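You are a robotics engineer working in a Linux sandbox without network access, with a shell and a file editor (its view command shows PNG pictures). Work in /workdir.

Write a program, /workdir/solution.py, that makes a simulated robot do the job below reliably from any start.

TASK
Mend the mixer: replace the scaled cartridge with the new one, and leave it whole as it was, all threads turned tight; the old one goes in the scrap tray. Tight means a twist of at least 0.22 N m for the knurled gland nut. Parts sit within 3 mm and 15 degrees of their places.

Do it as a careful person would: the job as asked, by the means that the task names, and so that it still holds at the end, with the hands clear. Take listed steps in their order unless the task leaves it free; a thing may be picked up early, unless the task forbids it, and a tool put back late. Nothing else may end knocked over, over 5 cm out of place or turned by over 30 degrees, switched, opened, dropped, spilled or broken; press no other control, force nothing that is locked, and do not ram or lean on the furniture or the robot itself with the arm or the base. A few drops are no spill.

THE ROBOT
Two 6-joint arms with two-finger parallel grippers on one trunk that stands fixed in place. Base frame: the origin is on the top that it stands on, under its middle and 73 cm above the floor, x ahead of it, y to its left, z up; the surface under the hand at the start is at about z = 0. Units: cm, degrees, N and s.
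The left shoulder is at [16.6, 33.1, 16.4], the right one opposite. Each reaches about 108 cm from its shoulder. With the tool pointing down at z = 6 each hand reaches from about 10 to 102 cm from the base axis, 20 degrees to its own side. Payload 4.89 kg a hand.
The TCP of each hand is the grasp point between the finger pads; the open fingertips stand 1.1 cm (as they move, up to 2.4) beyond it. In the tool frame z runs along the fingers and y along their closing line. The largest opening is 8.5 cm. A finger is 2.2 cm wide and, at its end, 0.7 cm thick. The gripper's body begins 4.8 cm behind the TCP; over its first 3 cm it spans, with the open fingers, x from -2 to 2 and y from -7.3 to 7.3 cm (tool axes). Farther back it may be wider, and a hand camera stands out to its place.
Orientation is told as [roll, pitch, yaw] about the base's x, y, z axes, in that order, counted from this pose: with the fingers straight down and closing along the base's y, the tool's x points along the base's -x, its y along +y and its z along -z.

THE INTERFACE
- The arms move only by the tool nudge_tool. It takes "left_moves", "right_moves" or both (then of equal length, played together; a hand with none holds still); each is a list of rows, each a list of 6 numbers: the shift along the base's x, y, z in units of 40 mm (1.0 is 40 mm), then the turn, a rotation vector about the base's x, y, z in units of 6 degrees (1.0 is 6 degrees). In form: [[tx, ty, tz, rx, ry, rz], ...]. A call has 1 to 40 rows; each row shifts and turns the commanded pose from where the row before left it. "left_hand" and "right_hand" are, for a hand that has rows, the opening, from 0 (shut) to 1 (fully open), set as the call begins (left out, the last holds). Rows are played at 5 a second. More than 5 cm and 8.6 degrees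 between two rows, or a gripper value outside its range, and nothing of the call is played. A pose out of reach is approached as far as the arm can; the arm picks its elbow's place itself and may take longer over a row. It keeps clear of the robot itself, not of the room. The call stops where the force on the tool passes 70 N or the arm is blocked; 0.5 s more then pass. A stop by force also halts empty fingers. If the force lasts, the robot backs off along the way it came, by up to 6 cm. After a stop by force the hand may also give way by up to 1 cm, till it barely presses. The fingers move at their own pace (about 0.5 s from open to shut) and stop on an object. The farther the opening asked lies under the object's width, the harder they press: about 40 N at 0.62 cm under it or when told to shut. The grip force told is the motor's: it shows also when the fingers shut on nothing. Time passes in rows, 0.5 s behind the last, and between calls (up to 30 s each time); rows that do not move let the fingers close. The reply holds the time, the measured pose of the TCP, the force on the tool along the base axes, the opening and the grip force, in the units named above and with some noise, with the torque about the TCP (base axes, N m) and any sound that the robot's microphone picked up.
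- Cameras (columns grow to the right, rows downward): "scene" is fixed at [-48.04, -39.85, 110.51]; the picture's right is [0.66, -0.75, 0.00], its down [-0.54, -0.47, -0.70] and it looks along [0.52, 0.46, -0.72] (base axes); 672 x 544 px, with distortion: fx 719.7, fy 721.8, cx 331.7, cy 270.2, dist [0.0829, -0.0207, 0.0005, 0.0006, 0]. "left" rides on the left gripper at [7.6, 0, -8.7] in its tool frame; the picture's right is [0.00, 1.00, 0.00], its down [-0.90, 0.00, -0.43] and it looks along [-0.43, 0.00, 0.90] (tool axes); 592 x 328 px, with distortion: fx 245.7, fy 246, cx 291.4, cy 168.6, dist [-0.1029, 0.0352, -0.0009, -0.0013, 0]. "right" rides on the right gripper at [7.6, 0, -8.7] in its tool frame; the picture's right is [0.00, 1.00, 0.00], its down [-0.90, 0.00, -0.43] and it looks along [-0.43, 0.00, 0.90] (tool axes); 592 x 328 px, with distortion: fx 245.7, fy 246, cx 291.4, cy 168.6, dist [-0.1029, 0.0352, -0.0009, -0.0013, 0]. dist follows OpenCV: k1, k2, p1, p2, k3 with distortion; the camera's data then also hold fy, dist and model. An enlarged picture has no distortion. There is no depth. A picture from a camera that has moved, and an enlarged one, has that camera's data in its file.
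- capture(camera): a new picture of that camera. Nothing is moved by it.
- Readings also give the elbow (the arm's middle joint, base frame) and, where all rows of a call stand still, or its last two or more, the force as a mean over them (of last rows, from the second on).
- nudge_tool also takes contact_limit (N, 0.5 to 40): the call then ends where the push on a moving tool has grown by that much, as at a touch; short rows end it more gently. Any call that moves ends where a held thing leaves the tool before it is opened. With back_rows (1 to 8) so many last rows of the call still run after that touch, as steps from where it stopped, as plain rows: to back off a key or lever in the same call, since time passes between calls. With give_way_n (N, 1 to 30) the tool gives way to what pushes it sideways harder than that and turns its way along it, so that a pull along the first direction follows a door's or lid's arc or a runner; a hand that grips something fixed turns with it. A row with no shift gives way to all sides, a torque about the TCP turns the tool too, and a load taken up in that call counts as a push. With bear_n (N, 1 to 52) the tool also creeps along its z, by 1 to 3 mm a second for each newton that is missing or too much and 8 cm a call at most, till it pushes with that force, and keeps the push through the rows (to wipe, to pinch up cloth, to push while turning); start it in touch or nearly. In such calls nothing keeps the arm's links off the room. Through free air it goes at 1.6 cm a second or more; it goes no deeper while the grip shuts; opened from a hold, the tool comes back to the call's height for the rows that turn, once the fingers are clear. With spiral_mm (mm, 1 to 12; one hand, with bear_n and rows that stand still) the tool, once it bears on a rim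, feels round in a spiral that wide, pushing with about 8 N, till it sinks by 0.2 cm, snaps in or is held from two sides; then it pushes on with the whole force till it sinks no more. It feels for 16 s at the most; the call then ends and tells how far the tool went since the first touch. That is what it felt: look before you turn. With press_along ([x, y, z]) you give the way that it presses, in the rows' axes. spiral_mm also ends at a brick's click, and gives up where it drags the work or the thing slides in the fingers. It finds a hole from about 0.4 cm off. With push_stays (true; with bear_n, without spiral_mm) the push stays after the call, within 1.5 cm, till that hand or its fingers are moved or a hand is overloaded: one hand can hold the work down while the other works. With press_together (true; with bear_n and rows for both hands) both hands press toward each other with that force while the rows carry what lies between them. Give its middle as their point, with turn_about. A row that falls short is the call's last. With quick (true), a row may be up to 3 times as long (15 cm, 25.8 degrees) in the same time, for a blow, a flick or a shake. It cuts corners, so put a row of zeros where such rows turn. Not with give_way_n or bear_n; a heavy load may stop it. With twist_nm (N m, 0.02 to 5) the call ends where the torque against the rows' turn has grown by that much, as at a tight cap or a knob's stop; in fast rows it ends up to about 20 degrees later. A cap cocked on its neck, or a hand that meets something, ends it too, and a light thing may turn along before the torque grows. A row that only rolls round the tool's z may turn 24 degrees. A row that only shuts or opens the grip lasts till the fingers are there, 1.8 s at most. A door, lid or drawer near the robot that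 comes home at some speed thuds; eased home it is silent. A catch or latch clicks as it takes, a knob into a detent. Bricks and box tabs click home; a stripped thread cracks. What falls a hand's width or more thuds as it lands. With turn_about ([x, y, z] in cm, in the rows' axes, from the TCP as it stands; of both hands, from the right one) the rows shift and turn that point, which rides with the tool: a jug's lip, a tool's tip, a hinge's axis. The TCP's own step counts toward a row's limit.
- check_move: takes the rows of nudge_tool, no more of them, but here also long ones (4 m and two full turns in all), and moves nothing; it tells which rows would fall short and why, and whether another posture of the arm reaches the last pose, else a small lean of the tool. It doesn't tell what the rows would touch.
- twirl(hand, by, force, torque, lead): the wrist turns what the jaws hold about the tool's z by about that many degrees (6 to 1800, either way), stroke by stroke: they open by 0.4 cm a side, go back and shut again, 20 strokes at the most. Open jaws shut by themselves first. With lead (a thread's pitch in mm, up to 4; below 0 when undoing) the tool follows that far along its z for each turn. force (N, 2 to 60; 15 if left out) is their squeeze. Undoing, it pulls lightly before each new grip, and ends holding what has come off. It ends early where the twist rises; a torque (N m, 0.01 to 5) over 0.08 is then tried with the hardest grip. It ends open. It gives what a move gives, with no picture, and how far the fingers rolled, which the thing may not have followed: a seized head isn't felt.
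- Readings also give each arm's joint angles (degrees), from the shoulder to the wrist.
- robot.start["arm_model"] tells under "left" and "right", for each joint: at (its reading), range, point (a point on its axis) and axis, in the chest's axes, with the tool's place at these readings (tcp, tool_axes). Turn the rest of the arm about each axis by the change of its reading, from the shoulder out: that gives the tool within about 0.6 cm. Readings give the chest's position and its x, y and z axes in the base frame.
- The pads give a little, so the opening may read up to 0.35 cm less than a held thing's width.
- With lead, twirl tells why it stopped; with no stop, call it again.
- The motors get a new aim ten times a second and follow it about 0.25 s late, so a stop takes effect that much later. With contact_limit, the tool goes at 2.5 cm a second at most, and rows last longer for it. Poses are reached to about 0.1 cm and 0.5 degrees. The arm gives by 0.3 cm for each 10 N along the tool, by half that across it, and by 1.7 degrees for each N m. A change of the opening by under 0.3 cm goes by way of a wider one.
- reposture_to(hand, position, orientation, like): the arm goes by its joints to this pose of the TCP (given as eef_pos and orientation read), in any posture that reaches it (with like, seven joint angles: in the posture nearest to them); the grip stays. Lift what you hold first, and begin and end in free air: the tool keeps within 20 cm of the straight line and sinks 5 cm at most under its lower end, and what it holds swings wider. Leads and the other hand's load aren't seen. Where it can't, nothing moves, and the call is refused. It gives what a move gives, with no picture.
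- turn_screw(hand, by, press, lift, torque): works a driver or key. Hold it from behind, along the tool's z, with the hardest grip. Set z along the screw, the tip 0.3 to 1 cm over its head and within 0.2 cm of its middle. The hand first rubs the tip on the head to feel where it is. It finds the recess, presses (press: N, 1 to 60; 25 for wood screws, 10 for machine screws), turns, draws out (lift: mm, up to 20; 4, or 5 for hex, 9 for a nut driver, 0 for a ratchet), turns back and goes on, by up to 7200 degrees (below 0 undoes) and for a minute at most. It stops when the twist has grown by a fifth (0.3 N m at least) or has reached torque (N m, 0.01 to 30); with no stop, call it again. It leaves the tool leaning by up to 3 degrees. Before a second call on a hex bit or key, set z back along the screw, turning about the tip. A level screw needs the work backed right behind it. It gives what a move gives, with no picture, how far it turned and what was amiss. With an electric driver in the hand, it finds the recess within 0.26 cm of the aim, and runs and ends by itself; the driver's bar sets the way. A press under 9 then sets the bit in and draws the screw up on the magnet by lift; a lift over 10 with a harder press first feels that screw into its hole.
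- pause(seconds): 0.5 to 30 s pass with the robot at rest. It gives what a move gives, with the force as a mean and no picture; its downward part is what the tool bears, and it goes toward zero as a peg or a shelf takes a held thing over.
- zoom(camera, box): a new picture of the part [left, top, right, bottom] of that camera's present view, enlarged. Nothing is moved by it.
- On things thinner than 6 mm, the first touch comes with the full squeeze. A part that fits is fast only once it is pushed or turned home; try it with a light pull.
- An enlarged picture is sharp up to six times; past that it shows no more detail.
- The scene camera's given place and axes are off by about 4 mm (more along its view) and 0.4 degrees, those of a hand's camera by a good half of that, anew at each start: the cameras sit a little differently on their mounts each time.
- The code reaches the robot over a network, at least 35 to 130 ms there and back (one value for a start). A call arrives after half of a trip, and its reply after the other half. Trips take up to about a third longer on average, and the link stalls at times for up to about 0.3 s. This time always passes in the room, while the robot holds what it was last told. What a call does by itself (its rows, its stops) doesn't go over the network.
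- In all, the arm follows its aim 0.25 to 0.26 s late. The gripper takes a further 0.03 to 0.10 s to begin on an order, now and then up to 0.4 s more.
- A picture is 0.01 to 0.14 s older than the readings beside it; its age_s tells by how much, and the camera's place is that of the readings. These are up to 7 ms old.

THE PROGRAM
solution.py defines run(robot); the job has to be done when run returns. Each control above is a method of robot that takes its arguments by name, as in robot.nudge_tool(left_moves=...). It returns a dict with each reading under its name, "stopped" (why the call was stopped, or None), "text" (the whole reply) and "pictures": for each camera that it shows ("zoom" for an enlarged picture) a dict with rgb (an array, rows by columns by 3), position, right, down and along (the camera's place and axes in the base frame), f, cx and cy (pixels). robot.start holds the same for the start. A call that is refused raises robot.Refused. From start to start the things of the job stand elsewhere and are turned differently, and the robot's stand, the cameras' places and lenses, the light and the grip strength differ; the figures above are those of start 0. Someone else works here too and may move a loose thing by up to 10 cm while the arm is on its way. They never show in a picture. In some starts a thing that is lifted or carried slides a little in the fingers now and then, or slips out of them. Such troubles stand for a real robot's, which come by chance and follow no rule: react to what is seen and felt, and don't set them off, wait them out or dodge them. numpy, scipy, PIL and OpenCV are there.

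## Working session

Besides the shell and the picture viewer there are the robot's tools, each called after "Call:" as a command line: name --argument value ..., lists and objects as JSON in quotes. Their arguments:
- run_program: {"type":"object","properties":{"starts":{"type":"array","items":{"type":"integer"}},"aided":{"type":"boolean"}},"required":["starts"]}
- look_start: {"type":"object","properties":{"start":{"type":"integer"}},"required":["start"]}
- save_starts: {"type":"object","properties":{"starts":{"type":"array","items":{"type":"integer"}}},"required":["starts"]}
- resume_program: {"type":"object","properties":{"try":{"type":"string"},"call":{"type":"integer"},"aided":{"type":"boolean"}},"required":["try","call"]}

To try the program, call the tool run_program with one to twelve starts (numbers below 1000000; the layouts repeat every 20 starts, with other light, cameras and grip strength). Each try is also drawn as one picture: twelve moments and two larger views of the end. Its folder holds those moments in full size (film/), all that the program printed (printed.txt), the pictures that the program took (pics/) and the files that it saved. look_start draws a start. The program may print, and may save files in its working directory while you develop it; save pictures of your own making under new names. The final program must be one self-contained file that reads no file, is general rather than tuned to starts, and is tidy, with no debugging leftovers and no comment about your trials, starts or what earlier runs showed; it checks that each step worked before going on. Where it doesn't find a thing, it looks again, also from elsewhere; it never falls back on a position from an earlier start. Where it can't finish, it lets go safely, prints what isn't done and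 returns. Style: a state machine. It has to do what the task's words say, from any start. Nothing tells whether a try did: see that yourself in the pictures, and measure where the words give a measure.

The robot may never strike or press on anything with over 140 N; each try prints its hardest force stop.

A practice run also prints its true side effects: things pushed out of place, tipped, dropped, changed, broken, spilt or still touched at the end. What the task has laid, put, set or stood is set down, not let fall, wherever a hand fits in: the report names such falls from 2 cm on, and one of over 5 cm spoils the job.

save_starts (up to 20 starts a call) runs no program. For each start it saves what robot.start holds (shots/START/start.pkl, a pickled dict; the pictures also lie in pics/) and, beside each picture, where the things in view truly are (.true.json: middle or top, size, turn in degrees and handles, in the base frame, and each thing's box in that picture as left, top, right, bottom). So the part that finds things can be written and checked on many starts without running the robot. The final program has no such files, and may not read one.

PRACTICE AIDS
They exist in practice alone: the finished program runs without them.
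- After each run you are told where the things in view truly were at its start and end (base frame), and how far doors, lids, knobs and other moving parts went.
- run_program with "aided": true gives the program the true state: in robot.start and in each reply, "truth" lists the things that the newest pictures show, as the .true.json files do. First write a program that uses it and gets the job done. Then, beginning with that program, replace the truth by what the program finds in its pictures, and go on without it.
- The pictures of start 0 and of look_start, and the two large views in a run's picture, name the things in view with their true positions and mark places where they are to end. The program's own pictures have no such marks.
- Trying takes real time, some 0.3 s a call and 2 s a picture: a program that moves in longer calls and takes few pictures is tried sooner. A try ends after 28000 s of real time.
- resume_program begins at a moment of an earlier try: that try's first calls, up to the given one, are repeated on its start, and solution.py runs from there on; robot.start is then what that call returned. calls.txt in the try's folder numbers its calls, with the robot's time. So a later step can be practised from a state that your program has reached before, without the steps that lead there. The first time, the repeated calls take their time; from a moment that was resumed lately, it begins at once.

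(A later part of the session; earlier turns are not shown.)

```bash
cd /workdir; ls; wc -l src/*.py dev/*.py; cat src/10_geometry.py src/20_shapes.py
```

```text
dev
pics
runs
shots
solution.py
src
start0
    83 src/10_geometry.py
   111 src/20_shapes.py
   170 src/30_vision.py
    72 src/33_room.py
   168 src/35_finding.py
   175 src/40_arm.py
   477 src/50_job.py
    25 dev/ba.py
    70 dev/base.py
    21 dev/cam.py
    24 dev/data.py
    23 dev/e1.py
    28 dev/e10.py
    44 dev/e11.py
    20 dev/e12.py
    28 dev/e2.py
    42 dev/e3.py
    13 dev/e4.py
    31 dev/e5.py
    44 dev/e6.py
    32 dev/e7.py
    28 dev/e8.py
    35 dev/e9.py
    33 dev/geo1.py
    34 dev/geo2.py
    41 dev/harness.py
    27 dev/lib.py
    11 dev/mont.py
   193 dev/p1.py
   181 dev/p2.py
    22 dev/sh.py
     9 dev/slides.py
    13 dev/t_cal.py
    22 dev/t_cls.py
    28 dev/t_col.py
    36 dev/t_find.py
    15 dev/t_hand.py
     6 dev/t_mix.py
    16 dev/t_on.py
    17 dev/t_sur.py
    30 dev/tune.py
  2498 total
"""Mend the mixer: strip it, change its cartridge and build it up again.

Lengths are in cm, angles in degrees, poses are 4 x 4 matrices in the base frame.
"""
import itertools
import math
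import re
from collections import Counter
from dataclasses import dataclass
from enum import Enum
from functools import cached_property

import cv2
import numpy as np
from scipy.optimize import least_squares
from scipy.spatial.transform import Rotation

UP = np.array([0., 0., 1.])


# ---------------------------------------------------------------- geometry

def turn(axes, *angles):
    return Rotation.from_euler(axes, angles if len(angles) > 1 else angles[0], degrees=True).as_matrix()


def frame(position=(0, 0, 0), rotation=np.eye(3)):
    pose = np.eye(4)
    pose[:3, :3], pose[:3, 3] = rotation, position
    return pose


def apply(pose, points):
    return np.asarray(points, float) @ pose[:3, :3].T + pose[:3, 3]


def inverse(pose):
    return np.linalg.inv(pose)


def unit(vectors):
    vectors = np.asarray(vectors, float)
    return vectors / (np.linalg.norm(vectors, axis=-1, keepdims=True) + 1e-12)


def wrap(angle, period=360.):
    return (angle + period / 2) % period - period / 2


def bearing(vector):
    return math.degrees(math.atan2(vector[1], vector[0]))


def towards(angle):
    return np.array([math.cos(math.radians(angle)), math.sin(math.radians(angle)), 0.])


def angle_between(a, b):
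    return math.degrees(math.acos(np.clip(unit(a) @ unit(b), -1, 1)))


def at_height(point, z):
    return np.array([point[0], point[1], z], float)


def apart(a, b):
    """Distance between two points as seen from above."""
    return math.hypot(a[0] - b[0], a[1] - b[1])


def grid(xs, ys):
    x, y = np.meshgrid(xs, ys, indexing='ij')
    return np.stack([x, y, np.zeros(x.shape)], -1)


def corners(low, high):
    return np.array(list(itertools.product(*zip(low, high))), float)


def prism(radius, top):
    return np.array([radius * towards(angle) + z * UP for angle in range(0, 360, 30) for z in (0, top)])


# ---------------------------------------------------------------- shapes

class Shape:
    """A turned body with blocks on it, which knows the edges that a camera sees of it.

    profile: (radius, height) corners, anticlockwise; blocks: (middle, size) pairs;
    marks: (radius, height) of circles painted on faces that look up.
    """
    CELL, FACETS, SPACING = .02, 60, .15

    def __init__(self, profile=(), blocks=(), marks=()):
        self.profile = np.array(profile, float).reshape(-1, 2)
        self.blocks = [(np.array(middle, float), np.array(size, float) / 2) for middle, size in blocks]
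        edges = [*self._turned_edges(), *self._block_edges(), *(self._circle(mark, (0, 1), (0, 1), True) for mark in marks)]
        self.points, self.tangents, self.left, self.right, self.sharp = (np.concatenate(column) for column in zip(*edges))
        self.low, self.high = self.points.min(0), self.points.max(0)
        self.section = np.zeros((600, 200), np.uint8)
        if len(self.profile):
            cv2.fillPoly(self.section, [np.int32(self.profile / self.CELL + (0, 10))], 1)
            self.section = cv2.erode(self.section, np.ones((5, 5)))

    def _revolve(self, vector, shift=0.):
        angles = (np.arange(self.FACETS) + shift) * 2 * np.pi / self.FACETS
        return np.c_[vector[0] * np.cos(angles), vector[0] * np.sin(angles), np.full(self.FACETS, vector[1])]

    def _circle(self, corner, left, right, sharp):
        along = self._revolve(corner, .5) - self._revolve(corner, -.5)
        return self._revolve(corner), along, self._revolve(left), self._revolve(right), np.full(self.FACETS, sharp)

    def _turned_edges(self):
        sides = np.roll(self.profile, -1, 0) - self.profile
        normals = unit(sides[:, ::-1] * (1, -1))
        for i, (corner, side, normal) in enumerate(zip(self.profile, sides, normals)):
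            if corner[0] > 0:
                yield self._circle(corner, normals[i - 1], normal, normals[i - 1] @ normal < .75)
            if abs(normal[0]) > .5 and corner[0] > 0:
                count = math.ceil(np.linalg.norm(side) / self.SPACING)
                for k in range(count):
                    yield (self._revolve(corner + side * (k + .5) / count), self._revolve(side / count),
                           self._revolve(normal, -.5), self._revolve(normal, .5), np.zeros(self.FACETS, bool))

    def _block_edges(self):
        for middle, half in self.blocks:
            for a, b, c in (np.roll(np.eye(3), k, 0) for k in range(3)):
                count = int(np.clip(2 * (half @ a) / self.SPACING, 2, 40))
                steps = (2 * np.arange(count)[:, None] + 1) / count - 1
                for left, right in ((b, c), (b, -c), (-b, c), (-b, -c)):
                    yield (middle + half * (steps * a + left + right),
                           *(np.tile(v, (count, 1)) for v in (2 * half * a / count, left, right)), np.ones(count, bool))

    def holds(self, points):
        rows = np.clip(points[..., 2] / self.CELL + 10, 0, len(self.section) - 1).astype(int)
        columns = np.minimum(np.hypot(points[..., 0], points[..., 1]) / self.CELL, self.section.shape[1] - 1).astype(int)
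        inside = self.section[rows, columns] > 0
        for middle, half in self.blocks:
            inside |= (np.abs(points - middle) < half - 2 * self.CELL).all(-1)
        return inside

    def hides(self, pose, points, eye, depth=6.):
        """Which points have this shape within some depth before them, as seen from the eye."""
        local = inverse(pose)
        points, eye = apply(local, points), apply(local, eye)
        steps = depth * np.linspace(0, 1, 36)[:, None] ** 1.6
        return self.holds(points[:, None] + steps * unit(eye - points)[:, None]).any(1)

    def outline(self, pose, eye):
        """Points and tangents of the edges seen from the eye."""
        sight = apply(inverse(pose), eye) - self.points
        left, right = (sight * self.left).sum(1) > 0, (sight * self.right).sum(1) > 0
        chosen = (left != right) | (self.sharp & left)
        points, tangents = apply(pose, self.points[chosen]), self.tangents[chosen] @ pose[:3, :3].T
        seen = ~self.hides(pose, points, eye)
        return points[seen], tangents[seen]


def shoulder(radius, top, rounding):
    """The corners of a rounded upper rim."""
    return [(radius - rounding * (1 - math.cos(a)), top - rounding * (1 - math.sin(a))) for a in np.linspace(0, np.pi / 2, 5)]


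def disc(radius):
    return Shape(marks=[(radius, 0)])


@dataclass(frozen=True)
class Kind:
    """What is known of a part. Its own frame has the origin on the axis at its foot, and z up the axis."""
    name: str
    shape: Shape
    colour: str
    seat: float         # height of its foot in the mixer
    hold: float         # height of the TCP over its foot when it is held
    width: float        # the opening that holds it
    period: int         # it looks the same after this turn about its axis; 0: after any
    rests: tuple        # the other ways in which it can lie on a level, as tilt and turn about its axis


BODY = Shape([(1.27, .8), (2.4, .8), (2.4, 5), (1.6, 5), (1.6, 6.3), (1.27, 6.3)])
CARTRIDGE = Shape([(0, 0), (1.24, 0), (1.24, 3.17), (.77, 3.17), (.77, 5.05), (0, 5.05)],
                  [((0, 0, 5.7), (.56, .85, 1.4)), ((0, 0, 1.81), (.49, 3.08, .58))])
OLD = Kind('scaled cartridge', CARTRIDGE, 'cream', 4., 5.9, 1.6, 180, ((90, 0), (90, 45), (90, -45), (105, 0)))
NEW = Kind('new cartridge', CARTRIDGE, 'blue', 4., 5.9, 1.6, 180, OLD.rests)
RING = Kind('pressure ring', Shape([(.85, 0), (1.48, 0), (1.48, .76), (.85, .76)]), 'pale', 7.2, 2.45, 2.9, 0, ())
NUT = Kind('gland nut', Shape([(1.7, 0), (2.03, 0), (2.03, 2.85), (1.89, 2.99), (.89, 2.99), (.89, 2.72), (1.7, 2.72)]),
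           'brass', 5.4, 3.05, 4.05, 0, ((90, 0), (180, 0)))
DOME = Kind('dome', Shape([(2.13, 0), (2.39, 0), *shoulder(2.39, 3.9, .56), (.94, 3.9), (.94, 3.6), (1.7, 3.6), (2.13, 3.1)]),
            'pale', 5., 3.5, 4.7, 0, NUT.rests)
LEVER = Kind('lever', Shape([(0, 0), (1.29, 0), *shoulder(1.29, 2.11, .17), (0, 2.11)], [((-3.1, 0, 1.65), (4.1, 1.4, .4))], [(.47, 2.14)]),
             'pale', 9., 2.55, 2.6, 360, ((90, 97), (90, -97), (180, 0)))
```

```bash
cd /workdir; cat src/30_vision.py src/33_room.py
```

```text
# ---------------------------------------------------------------- pictures

FINGERTIPS = ((0, 1., 2.6, 4.7, 6.5, 8.5), (2.4, 2.43, 2.39, 2.16, 1.77, 1.1))
HAND_CAMERA = frame((7.55, 0, -8.68), turn('YZ', -25.5, 90))
# Bounds of the tints, counted from the tint of the table.
COLOURS = {'table': ((-.1, -.12, -9), (.1, .12, 9)),
           'red': ((.4, -.35, -9), (9, 9, 9)),
           'blue': ((-9, .4, -9), (.12, 9, 9)),
           'brass': ((.2, -9, -9), (.8, -.4, 9)),
           'cream': ((.2, -.4, -.5), (.45, 0, 9)),
           'pale': ((.12, -.05, -.15), (.4, .35, 9)),
           'dark': ((.1, .08, -9), (.4, .35, -.05))}


def fingertip(opening):
    """How far the fingertips stand beyond the TCP."""
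    return float(np.interp(opening, *FINGERTIPS))


def tint(rgb):
    """Red over green, blue over green and brightness, as logarithms."""
    logs = np.log(np.asarray(rgb, np.float32) + 6)
    return np.stack([logs[..., 0] - logs[..., 1], logs[..., 2] - logs[..., 1], logs.mean(-1)], -1)


def sample(image, pixels):
    pixels = np.asarray(pixels, np.float32)
    flat = pixels.reshape(-1, pixels.shape[-2], 2)
    return cv2.remap(image, flat, None, cv2.INTER_LINEAR).reshape(pixels.shape[:-1] + image.shape[2:])


@dataclass
class Camera:
    """What is learnt of the hand camera: its pose in the tool frame, and the tint that it gives the table."""
    mount: np.ndarray
    table: np.ndarray = None


class View:
    """A picture of the hand camera, freed of distortion, with the pose of the tool that took it."""

    def __init__(self, picture, camera, tool, opening):
        self.f, self.middle = picture['f'], np.array([picture['cx'], picture['cy']])
        self.camera, self.tool, self.opening, self.rgb = camera, tool, opening, picture['rgb']
        self.remount(camera.mount)
        if 'dist' in picture:
            lens = lambda fy: np.array([[self.f, 0, self.middle[0]], [0, fy, self.middle[1]], [0, 0, 1]])
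            self.rgb = cv2.undistort(self.rgb, lens(picture['fy']), np.array(picture['dist'], float), None, lens(self.f))
        self.size = np.array(self.rgb.shape[1::-1])
        self._blurred = {}

    def remount(self, mount):
        camera = self.tool @ mount
        self.eye, self.axes = camera[:3, 3], camera[:3, :3]

    def project(self, points):
        local = (points - self.eye) @ self.axes
        return self.middle + self.f * local[..., :2] / np.maximum(local[..., 2:], .1)

    def scale(self, point):
        """Pixels to the cm at a point."""
        return self.f / max((point - self.eye) @ self.axes[:, 2], .1)

    def on_level(self, pixels, z):
        local = (np.asarray(pixels, float) - self.middle) / self.f
        rays = local @ self.axes[:, :2].T + self.axes[:, 2]
        return self.eye + rays * (z - self.eye[2]) / np.minimum(rays[..., 2:], -.05)

    def shows(self, points):
        """Which points lie in the picture and not behind the fingers."""
        pixels = self.project(points)
        inside = ((pixels > 3) & (pixels < self.size - 4)).all(-1)
        local = inverse(self.tool)
        eye = apply(local, self.eye)
        rays = apply(local, points) - eye
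        share = 1 / np.maximum(1, np.maximum(rays[..., 2] / (fingertip(self.opening) + .1 - eye[2]), rays[..., 0] / (-1.2 - eye[0])))
        passing = eye + rays * share[..., None]
        return inside & ~((passing[..., 0] < 1.25) & (np.abs(passing[..., 1]) > self.opening / 2 - .03))

    @cached_property
    def tints(self):
        return tint(cv2.GaussianBlur(self.rgb.astype(np.float32), (0, 0), 1.))

    def coloured(self, colour):
        """A mask of the pixels that have a colour."""
        low, high = COLOURS[colour] + self.camera.table
        return ((self.tints > low) & (self.tints < high)).all(-1).astype(np.float32)

    @cached_property
    def edges(self):
        """Thin edges: each pixel holds strength * (cos, sin) of twice the direction across its edge."""
        image = cv2.GaussianBlur(self.rgb.astype(np.float32), (0, 0), 1.)
        image /= cv2.GaussianBlur(image.mean(2), (0, 0), 12)[..., None] + 25
        dx, dy = cv2.Sobel(image, -1, 1, 0) / 8, cv2.Sobel(image, -1, 0, 1) / 8
        best = np.argmax(dx * dx + dy * dy, 2)[..., None]
        dx, dy = np.take_along_axis(dx, best, 2)[..., 0], np.take_along_axis(dy, best, 2)[..., 0]
        size = np.hypot(dx, dy) + 1e-6
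        faint = max(2.5 * float(np.median(size)), .006)
        thin = cv2.Canny(np.int16(dx * 1e4), np.int16(dy * 1e4), faint * 1e4, faint * 1.6e4, L2gradient=True) > 0
        strength = thin / (size * (size + faint))
        return np.dstack([(dx * dx - dy * dy) * strength, 2 * dx * dy * strength])

    def edge_strength(self, pixels, normals, blur):
        """Near 1 where an edge with that normal runs through the pixel, 0 where none is within the blur."""
        if blur not in self._blurred:
            self._blurred[blur] = cv2.GaussianBlur(self.edges, (0, 0), blur) * np.float32(blur * math.sqrt(2 * np.pi))
        found = sample(self._blurred[blur], pixels)
        x, y = normals[..., 0], normals[..., 1]
        return np.clip(found[..., 0] * (x * x - y * y) + found[..., 1] * 2 * x * y, 0, 1)

    def outline(self, shape, pose, others=()):
        """A shape's edges in this picture: points, pixels, normals and the share of each in the whole outline."""
        points, tangents = shape.outline(pose, self.eye)
        along = self.project(points + tangents) - self.project(points)
        lengths = np.linalg.norm(along, axis=1)
        shown = self.shows(points)
        for other in others:
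            shown &= ~other[0].hides(other[1], points, self.eye)
        shares = lengths[shown] / max(lengths[shown].sum(), .6 * lengths.sum(), 1e-6)
        return points[shown], self.project(points[shown]), unit(along[shown, ::-1] * (1, -1)), shares


def match(shape, pose, view, others=()):
    """How much of a shape's outline the picture bears out, from 0 to 1."""
    points, pixels, normals, shares = view.outline(shape, pose, others)
    return float(view.edge_strength(pixels, normals, 1.5) @ shares) if len(points) else 0.


def sweep(shape, pose, view, shifts, blur):
    """The rough match of a shape at each of some shifts from a pose."""
    points, _, normals, shares = view.outline(shape, pose)
    if len(points) < 8:
        return np.zeros(len(shifts))
    every = math.ceil(len(points) / 120)
    pixels = view.project(points[::every] + shifts[:, None])
    return view.edge_strength(pixels, normals[::every], blur) @ shares[::every] * every


def settle(shape, pose, views, freedom, reach=.15, axes=np.eye(3), others=()):
    """Draws a shape's outline onto the edges within reach of it.

    freedom: how far the pose may be off, as three shifts along and three turns about the axes.
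    """
    slack = np.array(freedom, float) * np.repeat([1, np.pi / 180], 3)
    used = np.zeros(6)
    steps = np.linspace(-2.5, 2.5, 21)
    for progress in np.r_[np.linspace(0, 1, 8), 1, 1]:
        pivot = apply(pose, (0, 0, (shape.low[2] + shape.high[2]) / 2))
        normal_matrix, pull = np.eye(6), -used
        for view in views:
            points, pixels, normals, shares = view.outline(shape, pose, others)
            if len(points) < 8:
                continue
            blur = max(reach * view.scale(pivot), 1.5) ** (1 - progress) * 1.5 ** progress
            found = view.edge_strength(pixels[:, None] + blur * steps[:, None] * normals[:, None], normals[:, None], .8)
            found = found * np.exp(-steps ** 2 / 2)
            weights = 150 * shares * np.minimum(found.sum(1) * blur / 8, 1) / blur ** 2
            offsets = blur * (found @ steps) / (found.sum(1) + 1e-6)
            depth = (points - view.eye) @ view.axes[:, 2]
            slope = np.c_[view.f * normals, -((pixels - view.middle) * normals).sum(1)] @ view.axes.T / depth[:, None]
            jacobian = np.c_[slope @ axes, np.cross(points - pivot, slope) @ axes] * slack
            normal_matrix = normal_matrix + jacobian.T @ (jacobian * weights[:, None])
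            pull = pull + jacobian.T @ (weights * offsets)
        step = np.linalg.solve(normal_matrix, pull)
        used = used + step
        shift, spin = (step * slack).reshape(2, 3) @ axes.T
        pose = frame(pivot + shift, Rotation.from_rotvec(spin).as_matrix()) @ frame(-pivot) @ pose
    return pose


# ---------------------------------------------------------------- the room

PLATE, TRAY, LEAFLET = (10., 14., .8), (12., 10., 2.5), (19.3, 42., 26.5)
TRAY_FLOOR = .4


class Solid:
    """The convex hull of something that stands on the table."""
    WAYS = np.array([turn('ZY', around, -up)[:, 0] for around in range(0, 360, 15) for up in (0, 20, 45, 70, 90)])

    def __init__(self, pose, points):
        self.points = apply(pose, points)
        self.ways = self.WAYS @ turn('z', bearing(pose[:3, 0])).T
        self.extent = (self.points @ self.ways.T).max(0)

    def distance(self, points):
        return (points @ self.ways.T - self.extent).max(-1)

    def shadow(self, view, border=0):
        """A mask of what it hides in a picture."""
        mask = np.zeros(view.size[::-1], np.uint8)
        pixels = view.project(self.points[(self.points - view.eye) @ view.axes[:, 2] > 1])
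        if len(pixels):
            cv2.fillConvexPoly(mask, cv2.convexHull(np.int32(pixels)), 1)
        return cv2.dilate(mask, np.ones((2 * border + 1,) * 2))


def block(size):
    return corners((-size[0] / 2, -size[1] / 2, 0), (size[0] / 2, size[1] / 2, size[2]))


def beyond(pose, size, points):
    """How far points lie outside a rectangle on the table; below 0 inside it."""
    return (np.abs(apply(inverse(pose), points)) - np.divide(size, 2))[..., :2].max(-1)


class Room:
    """Where things were last seen, and where the table is bare."""

    def __init__(self, bare, mixer, tray, leaflet):
        self.bare, self.mixer, self.tray, self.leaflet = bare, mixer, tray, leaflet
        self.parts = {}

    def seat(self, kind):
        return self.mixer @ frame(kind.seat * UP)

    def on_mixer(self, pose):
        return apart(pose[:3, 3], self.mixer[:3, 3]) < 1.5 and pose[2, 3] > 3

    def in_tray(self, point):
        return beyond(self.tray, TRAY, point) < -.3

    def level(self, point):
        """The height at which something rests there."""
        return PLATE[2] if beyond(self.mixer, PLATE, point) < 0 else TRAY_FLOOR if self.in_tray(point) else 0.

    def leaflet_solid(self):
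        tent = block(LEAFLET)
        tent[tent[:, 2] > 0, 0] = 0
        return Solid(self.leaflet, tent)

    def tall_things(self, but=None):
        fixed = [self.leaflet_solid(), Solid(self.mixer, np.r_[prism(2.5, 5), prism(1.7, 6.4)]),
                 Solid(self.mixer, corners((-9.6, -.9, 2.5), (0, .9, 4.5))), Solid(frame(), prism(4.5, 60))]
        return fixed + [Solid(pose, kind.shape.points) for kind, pose in self.parts.items() if kind is not but]

    def things(self, but=None):
        walls = [Solid(self.tray, corners(low, high) * flip) for flip in ((1, 1, 1), (-1, -1, 1))
                 for low, high in (((5.6, -5, 0), (6, 5, TRAY[2])), ((-6, 4.6, 0), (6, 5, TRAY[2])))]
        return self.tall_things(but) + walls + [Solid(self.mixer, block(PLATE))]
```

```bash
cd /workdir; cat src/35_finding.py
```

```text
# ---------------------------------------------------------------- finding

CELL = .5
MAP = grid(np.arange(-5, 72, CELL), np.arange(-55, 58, CELL))
MARKS = [(disc(.39), (x, y, .9)) for x in (-3.8, 3.8) for y in (-5.8, 5.8)] + [(disc(.47), (-.08, 0, 11.14))]


def table_tint(views):
    """The table fills most of the space before the robot."""
    points = grid(np.arange(10, 45), np.arange(-25, 35))
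    return np.median(np.concatenate([sample(view.tints, view.project(points))[view.shows(points)] for view in views]), 0)


def share(views, colour, points):
    """For each point, in what share of the pictures that show it it has a colour."""
    shown = np.array([view.shows(points) for view in views])
    hits = np.array([sample(view.coloured(colour), view.project(points)) for view in views])
    return ((hits * shown).sum(0) / np.maximum(shown.sum(0), 1)).astype(np.float32)


def find_box(inside, around, size, least):
    """The pose of the rectangle that has most of one map inside it and of another round it, or None."""
    span = np.arange(-(half := int(math.hypot(*size[:2]) / 2 / CELL) + 4), half + 1) * CELL
    best, found = least, None
    for yaw in range(-90, 90, 2):
        gap = beyond(frame(rotation=turn('z', yaw)), size, grid(span, span))
        means = [cv2.filter2D(image, -1, zone / np.float32(zone.sum()), borderType=cv2.BORDER_CONSTANT)
                 for image, zone in ((inside, gap < 0), (around, np.abs(gap - .75) < .75))]
        score = means[0] * means[1]
        if score.max() > best:
            best, found = score.max(), frame(MAP.reshape(-1, 3)[score.argmax()], turn('z', yaw))
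    return found


def find_bare(views):
    """A map of where any picture shows the table itself."""
    return np.float32(share(views, 'table', MAP) > .1)


def find_tray(views):
    red = share(views, 'red', MAP + TRAY[2] * UP)
    return find_box(red, 1 - red, TRAY, .5)


def find_leaflet(bare):
    return find_box(1 - bare, bare, LEAFLET, .3)


def find_plate(views, bare):
    return find_box(share(views, 'dark', MAP + PLATE[2] * UP), bare, PLATE, .25)


def slide(shape, pose, view, reach, step):
    """The pose, moved over the table to where the shape matches best, and that match."""
    shifts = grid(*[np.arange(-reach, reach + step / 2, step)] * 2).reshape(-1, 3)
    scores = sweep(shape, pose, view, shifts, max(1.5, round(step * view.scale(pose[:3, 3]))))
    return frame(shifts[scores.argmax()]) @ pose, scores.max()


def sight_marks(view, mixer):
    """The plate's screws and the lever's dot: where each is on the mixer, and where in the picture."""
    for shape, point in MARKS:
        pose, _ = slide(shape, frame(apply(mixer, point)), view, 1., .08)
        pose = settle(shape, pose, [view], (.3, .3, 0, 0, 0, 0), .08)
        if match(shape, pose, view) > .62:
            yield view, point, view.project(pose[:3, 3])


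def calibrate(sightings, mixer):
    """The camera's mount and the mixer's pose that agree best with the sightings, and how many of them agree."""
    def poses(values):
        return (HAND_CAMERA @ frame(values[:3], turn('xyz', *values[3:6])),
                frame((*values[6:8], 0)) @ mixer @ frame(rotation=turn('z', values[8])))

    def misses(values):
        mount, pose = poses(values)
        for view, _, _ in sightings:
            view.remount(mount)
        pixels = [view.project(apply(pose, point)) - pixel for view, point, pixel in sightings]
        return np.r_[np.ravel(pixels) / .4, values / (.2, .2, .33, .25, .25, .25, 1, 1, 3)]

    best = least_squares(misses, np.zeros(9), loss='soft_l1').x
    return *poses(best), int((np.abs(misses(best)[:-9]).reshape(-1, 2).max(1) < 3).sum())


def face_spout(mixer, view):
    """Of the plate's two ways round, the one in which the lever points along -x, as the spout does."""
    return max((mixer @ frame(rotation=turn('z', yaw)) for yaw in (0, 180)),
               key=lambda pose: slide(LEVER.shape, pose @ frame(LEVER.seat * UP), view, 1., .1)[1])


def middle(kind, pose):
    return apply(pose, kind.shape.high[2] / 2 * UP)


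def put_down(kind, rotation, point, level):
    """The pose of a part that is turned so and rests on a level, with its middle over a point."""
    lowest = (kind.shape.points @ rotation[2]).min()
    return frame(at_height(point - middle(kind, frame(rotation=rotation)), level - lowest), rotation)


def resting_turns(kind):
    for tilt, roll in ((0, 0), *kind.rests):
        for yaw in range(0, 360 if tilt % 180 else max(kind.period, 1), 15):
            yield turn('ZYZ', yaw, tilt, roll)


def patches(kind, view, room):
    """Where the table holds patches of a part's colour and size that nothing else accounts for."""
    mask = np.uint8(view.coloured(kind.colour))
    for solid in room.tall_things(but=kind):
        mask[solid.shadow(view, 1) > 0] = 0
    gap = 2 * int(.15 * view.f / view.eye[2]) + 1
    _, _, stats, centres = cv2.connectedComponentsWithStats(cv2.morphologyEx(mask, cv2.MORPH_OPEN, np.ones((gap, gap))))
    for area, point in zip(stats[1:, cv2.CC_STAT_AREA], view.on_level(centres[1:], 1.5)):
        inside = (point[:2] > MAP[0, 0, :2]).all() and (point[:2] < MAP[-1, -1, :2]).all()
        if inside and 1 < area / view.scale(point) ** 2 < 40 and view.shows(point):
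            yield point


def refit(kind, pose, view, reach):
    """The pose of a part that rests about so, within some reach, and its match."""
    lying = abs(pose[2, 2]) < .9
    lean = 5 if lying and kind.period else 0
    pose, _ = slide(kind.shape, pose, view, reach, reach / 12)
    for near in (.3, .1):
        pose = settle(kind.shape, pose, [view], (.4, .4, 0, lean, lean, 10 if lying or kind.period else 0), near)
    return pose, match(kind.shape, pose, view)


def best(fits):
    return max(fits, key=lambda fit: fit[1], default=(None, 0.))


def find_resting(kind, point, view, room):
    """The pose of a part that rests in any way near a point, and its match."""
    rough = [slide(kind.shape, put_down(kind, rotation, point, room.level(point)), view, 2.4, .2) for rotation in resting_turns(kind)]
    return best(refit(kind, pose, view, .6) for pose, _ in sorted(rough, key=lambda fit: -fit[1])[:8])


def find_on_mixer(kind, view, room):
    """The pose of a part that sits on the mixer's axis, home or not, and its match."""
    lifts = np.outer(np.arange(-.2, 3.6, .05), UP)
    rough = []
    for yaw in range(0, max(kind.period, 1), 15):
        pose = room.seat(kind) @ frame(rotation=turn('z', yaw))
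        scores = sweep(kind.shape, pose, view, lifts, 2.)
        rough.append((frame(lifts[scores.argmax()]) @ pose, scores.max()))
    body = [(BODY, room.mixer)]
    pose = settle(kind.shape, best(rough)[0], [view], (.01, .01, .3, .3, .3, 8 if kind.period else 0), .1, others=body)
    return pose, match(kind.shape, pose, view, body)


def find_in_hand(kind, pose, view):
    """The pose of a held part that should be about there, and its match.

    It slides mostly along the fingers; more than that is believed only if it matches clearly better.
    """
    axes, spin = view.tool[:3, :3], 5 if kind.period else 0
    fits = []
    for across, freedom, doubt in ((0, (.01, .04, .3, 0, 0, spin), 0), (.6, (.2, .04, .3, 1, 6, spin), .08)):
        shifts = grid(np.arange(-across, across + .01, .075), np.arange(-.9, .91, .075)).reshape(-1, 3)[:, (0, 2, 1)] @ axes.T
        fit = frame(shifts[sweep(kind.shape, pose, view, shifts, 2.).argmax()]) @ pose
        fit = settle(kind.shape, fit, [view], freedom, .1, axes)
        fits.append((fit, match(kind.shape, fit, view) - doubt))
    return best(fits)
```

```bash
cd /workdir; cat src/40_arm.py
```

```text
# ---------------------------------------------------------------- the arms

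WIDEST = 8.5
FINGERS_DOWN = np.diag([-1., 1., -1.])
WRIST_LENGTH, WRIST_OFFSET = 24.2, 13.3


class Slipped(Exception):
    """The part has left the fingers."""


class Stuck(Exception):
    """The job can't go on."""


@dataclass(frozen=True)
class Stance:
    """A pose of the tool. The yaw is not wrapped, as the wrist can't turn for ever; the pitch lifts the camera's side."""
    position: np.ndarray
    yaw: float = 0.
    pitch: float = 0.

    @cached_property
    def pose(self):
        return frame(self.position, turn('ZY', self.yaw, self.pitch) @ FINGERS_DOWN)

    @property
    def height(self):
        return self.position[2]

    def at(self, height):
        return Stance(at_height(self.position, height), self.yaw, self.pitch)

    def raised(self, by):
        return self.at(self.height + by)

    def turned_to(self, yaw):
        return Stance(self.position, yaw, self.pitch)

    def line_to(self, goal, step, angle):
        """The stances on the straight way to a goal, at most a step and an angle apart."""
        start, end = (np.r_[stance.position, stance.yaw, stance.pitch] for stance in (self, goal))
        count = math.ceil(max(np.linalg.norm((end - start)[:3]) / step, np.linalg.norm((end - start)[3:]) / angle, 1e-6))
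        return [Stance(values[:3], *values[3:]) for values in np.linspace(start, end, count + 1)[1:]]


def rows_through(poses):
    return [[*((b - a)[:3, 3] / 4).tolist(), *(Rotation.from_matrix((b @ inverse(a))[:3, :3]).as_rotvec(degrees=True) / 6).tolist()]
            for a, b in zip(poses, poses[1:])]


class Arm:
    """One arm: its last readings, and the pose that it was last told to take."""
    STILL = [0.] * 6

    def __init__(self, robot, side):
        self.robot, self.side, self.sign = robot, side, 1 if side == 'right' else -1
        self.base = at_height(robot.start['arm_model'][side]['point'][0], 0)
        self.camera = Camera(HAND_CAMERA)
        self.sounds = []
        self._read(robot.start)
        self._aim_here()

    def _read(self, reply):
        self.position = np.array(reply[f'{self.side}_eef_pos'], float)
        self.pose = frame(self.position, turn('xyz', *reply[f'{self.side}_orientation']) @ FINGERS_DOWN)
        self.opening, self.squeeze = reply[f'{self.side}_width'], reply[f'{self.side}_gripper_force']
        self.force, self.joints = np.array(reply[f'{self.side}_contact_force']), reply[f'{self.side}_joint angles']
        self.sounds += re.findall(r'\b(?:snap|pop|crack)\b', ' '.join(re.findall(r'heard:.*', reply['text'])))

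    def _aim_here(self):
        about = self.sign * (self.joints[0] - self.joints[6])
        yaw = about + wrap(bearing(self.pose[:3, 1]) - 90 - about)
        self.stance, self.aim = Stance(self.position, yaw, math.degrees(math.asin(self.pose[2, 0]))), self.pose

    def _call(self, control, **arguments):
        """Runs a control of the robot, and tells why it stopped early, if it did."""
        reply = control(**arguments)
        self._read(reply)
        stop = reply['stopped']
        if stop:
            self._aim_here()
            if 'left the tool' in stop:
                raise Slipped
            if not {'contact_limit', 'twist_nm', 'bear_n', 'torque'} & set(arguments):
                raise Stuck(f'the arm was stopped: {stop}')
        return stop

    def _nudge(self, rows, opening=None, **options):
        if opening is not None:
            options[f'{self.side}_hand'] = min(opening / WIDEST, 1.)
        return self._call(self.robot.nudge_tool, **{f'{self.side}_moves': rows}, **options)

    def heading(self, stance):
        """The way that the arm points; it is also the yaw at which the wrist's turn is in the middle of its range."""
        span = apply(stance.pose, -WRIST_LENGTH * UP) - self.base
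        return bearing(span) - self.sign * math.degrees(math.asin(min(1, WRIST_OFFSET / math.hypot(*span[:2]))))

    def unwound(self, stance):
        heading = self.heading(stance)
        return stance.turned_to(heading + wrap(stance.yaw - heading))

    def balls(self, stance, opening):
        """The fingers, gripper, camera and wrist as balls: their middles and radii."""
        tip, half = fingertip(opening), opening / 2
        fingers = [(x, half + .35, tip - .4, .4) for x in (-.7, 0, .7)] + [(x, half + .4, tip - 1.3, .6) for x in (-.5, .5)]
        fingers += [(0, half + .8, tip - 3, 1.2), (0, half + 1.4, -3, 1.6), (0, max(half + 1, 3), -6.3, 2.2)]
        body = [(0, 0, -7, 2.5), (0, 0, -12, 4.3), (0, 0, -18, 4.5), (0, 0, -WRIST_LENGTH, 5.5), (7.5, 0, -10, 3)]
        local = np.r_[fingers, np.multiply(fingers, (1, -1, 1, 1)), body]
        aside = self.sign * towards(self.heading(stance) - 90)
        bend = apply(stance.pose, -WRIST_LENGTH * UP) + 10 * self.sign * unit(np.cross(stance.pose[:3, 2], aside))
        return np.r_[apply(stance.pose, local[:, :3]), bend + np.outer((0, 6, 12, 16), aside)], np.r_[local[:, 3], [5.5] * 4]

    def reaches(self, *route):
        poses = [self.aim]
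        for start, goal in zip((self.stance, *route), route):
            poses += [stance.pose for stance in start.line_to(goal, 15, 30)]
        return 'every row is in reach' in self.robot.check_move(**{f'{self.side}_moves': rows_through(poses)})['text']

    def move(self, goal, step=4., **options):
        """Moves straight to a stance, by at most a step in each row. Tells why it stopped early, if it did."""
        rows = rows_through([self.aim] + [stance.pose for stance in self.stance.line_to(goal, step, 7)])
        for first in range(0, len(rows), 40):
            if stop := self._nudge(rows[first:first + 40], **options):
                return stop
        miss = self.position - goal.position
        if np.linalg.norm(miss) > 3:
            self._aim_here()
            raise Stuck('a place is out of reach')
        trust = 0 if np.linalg.norm(self.force) > 4 else 1 if np.linalg.norm(miss) > .4 else .4 if step < 1 else 0
        self.stance = Stance(goal.position + trust * miss, goal.yaw, goal.pitch)
        self.aim = self.stance.pose

    def roll(self, by, step=20, **options):
        """Turns the upright tool about its axis, anticlockwise from above."""
        count = math.ceil(abs(by) / step + 1e-6)
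        stop = self._nudge([[0, 0, 0, 0, 0, by / count / 6]] * count, **options)
        if not stop:
            self.stance = self.stance.turned_to(self.stance.yaw + by)
            self.aim = frame(self.aim[:3, 3], turn('z', by) @ self.aim[:3, :3])
        return stop

    def set_opening(self, opening):
        self._nudge([self.STILL], opening)

    def bear(self, force, rows=(STILL,) * 3, **options):
        """Pushes along the tool with a force."""
        self._nudge(list(rows), bear_n=force, **options)
        self._aim_here()

    def twirl(self, **options):
        stop = self._call(self.robot.twirl, hand=self.side, **options)
        self._aim_here()
        return stop

    def wait(self, seconds):
        self._call(self.robot.pause, seconds=seconds)

    def look(self):
        return View(self.robot.capture(camera=self.side)['pictures'][self.side], self.camera, self.pose, self.opening)

    def look_at(self, point, reach):
        """An enlarged picture of all within some reach of a point."""
        lens = self.robot.start['pictures'][self.side]
        size = np.array(lens['rgb'].shape[1::-1])
        x, y, depth = apply(inverse(self.pose @ self.camera.mount), point)
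        slope = np.clip(np.array([x, y]) / max(depth, 1), -1.5, 1.5)
        square = slope @ slope
        pixel = (lens['cx'], lens['cy']) + lens['f'] * slope * (1 + lens['dist'][0] * square + lens['dist'][1] * square ** 2)
        half = size * np.clip(reach * lens['f'] / max(depth, 1) / size[1], .08, .5)
        pixel = np.clip(pixel, half, size - half)
        picture = self.robot.zoom(camera=self.side, box=[int(v) for v in (*(pixel - half), *(pixel + half))])['pictures']['zoom']
        return View(picture, self.camera, self.pose, self.opening)
```

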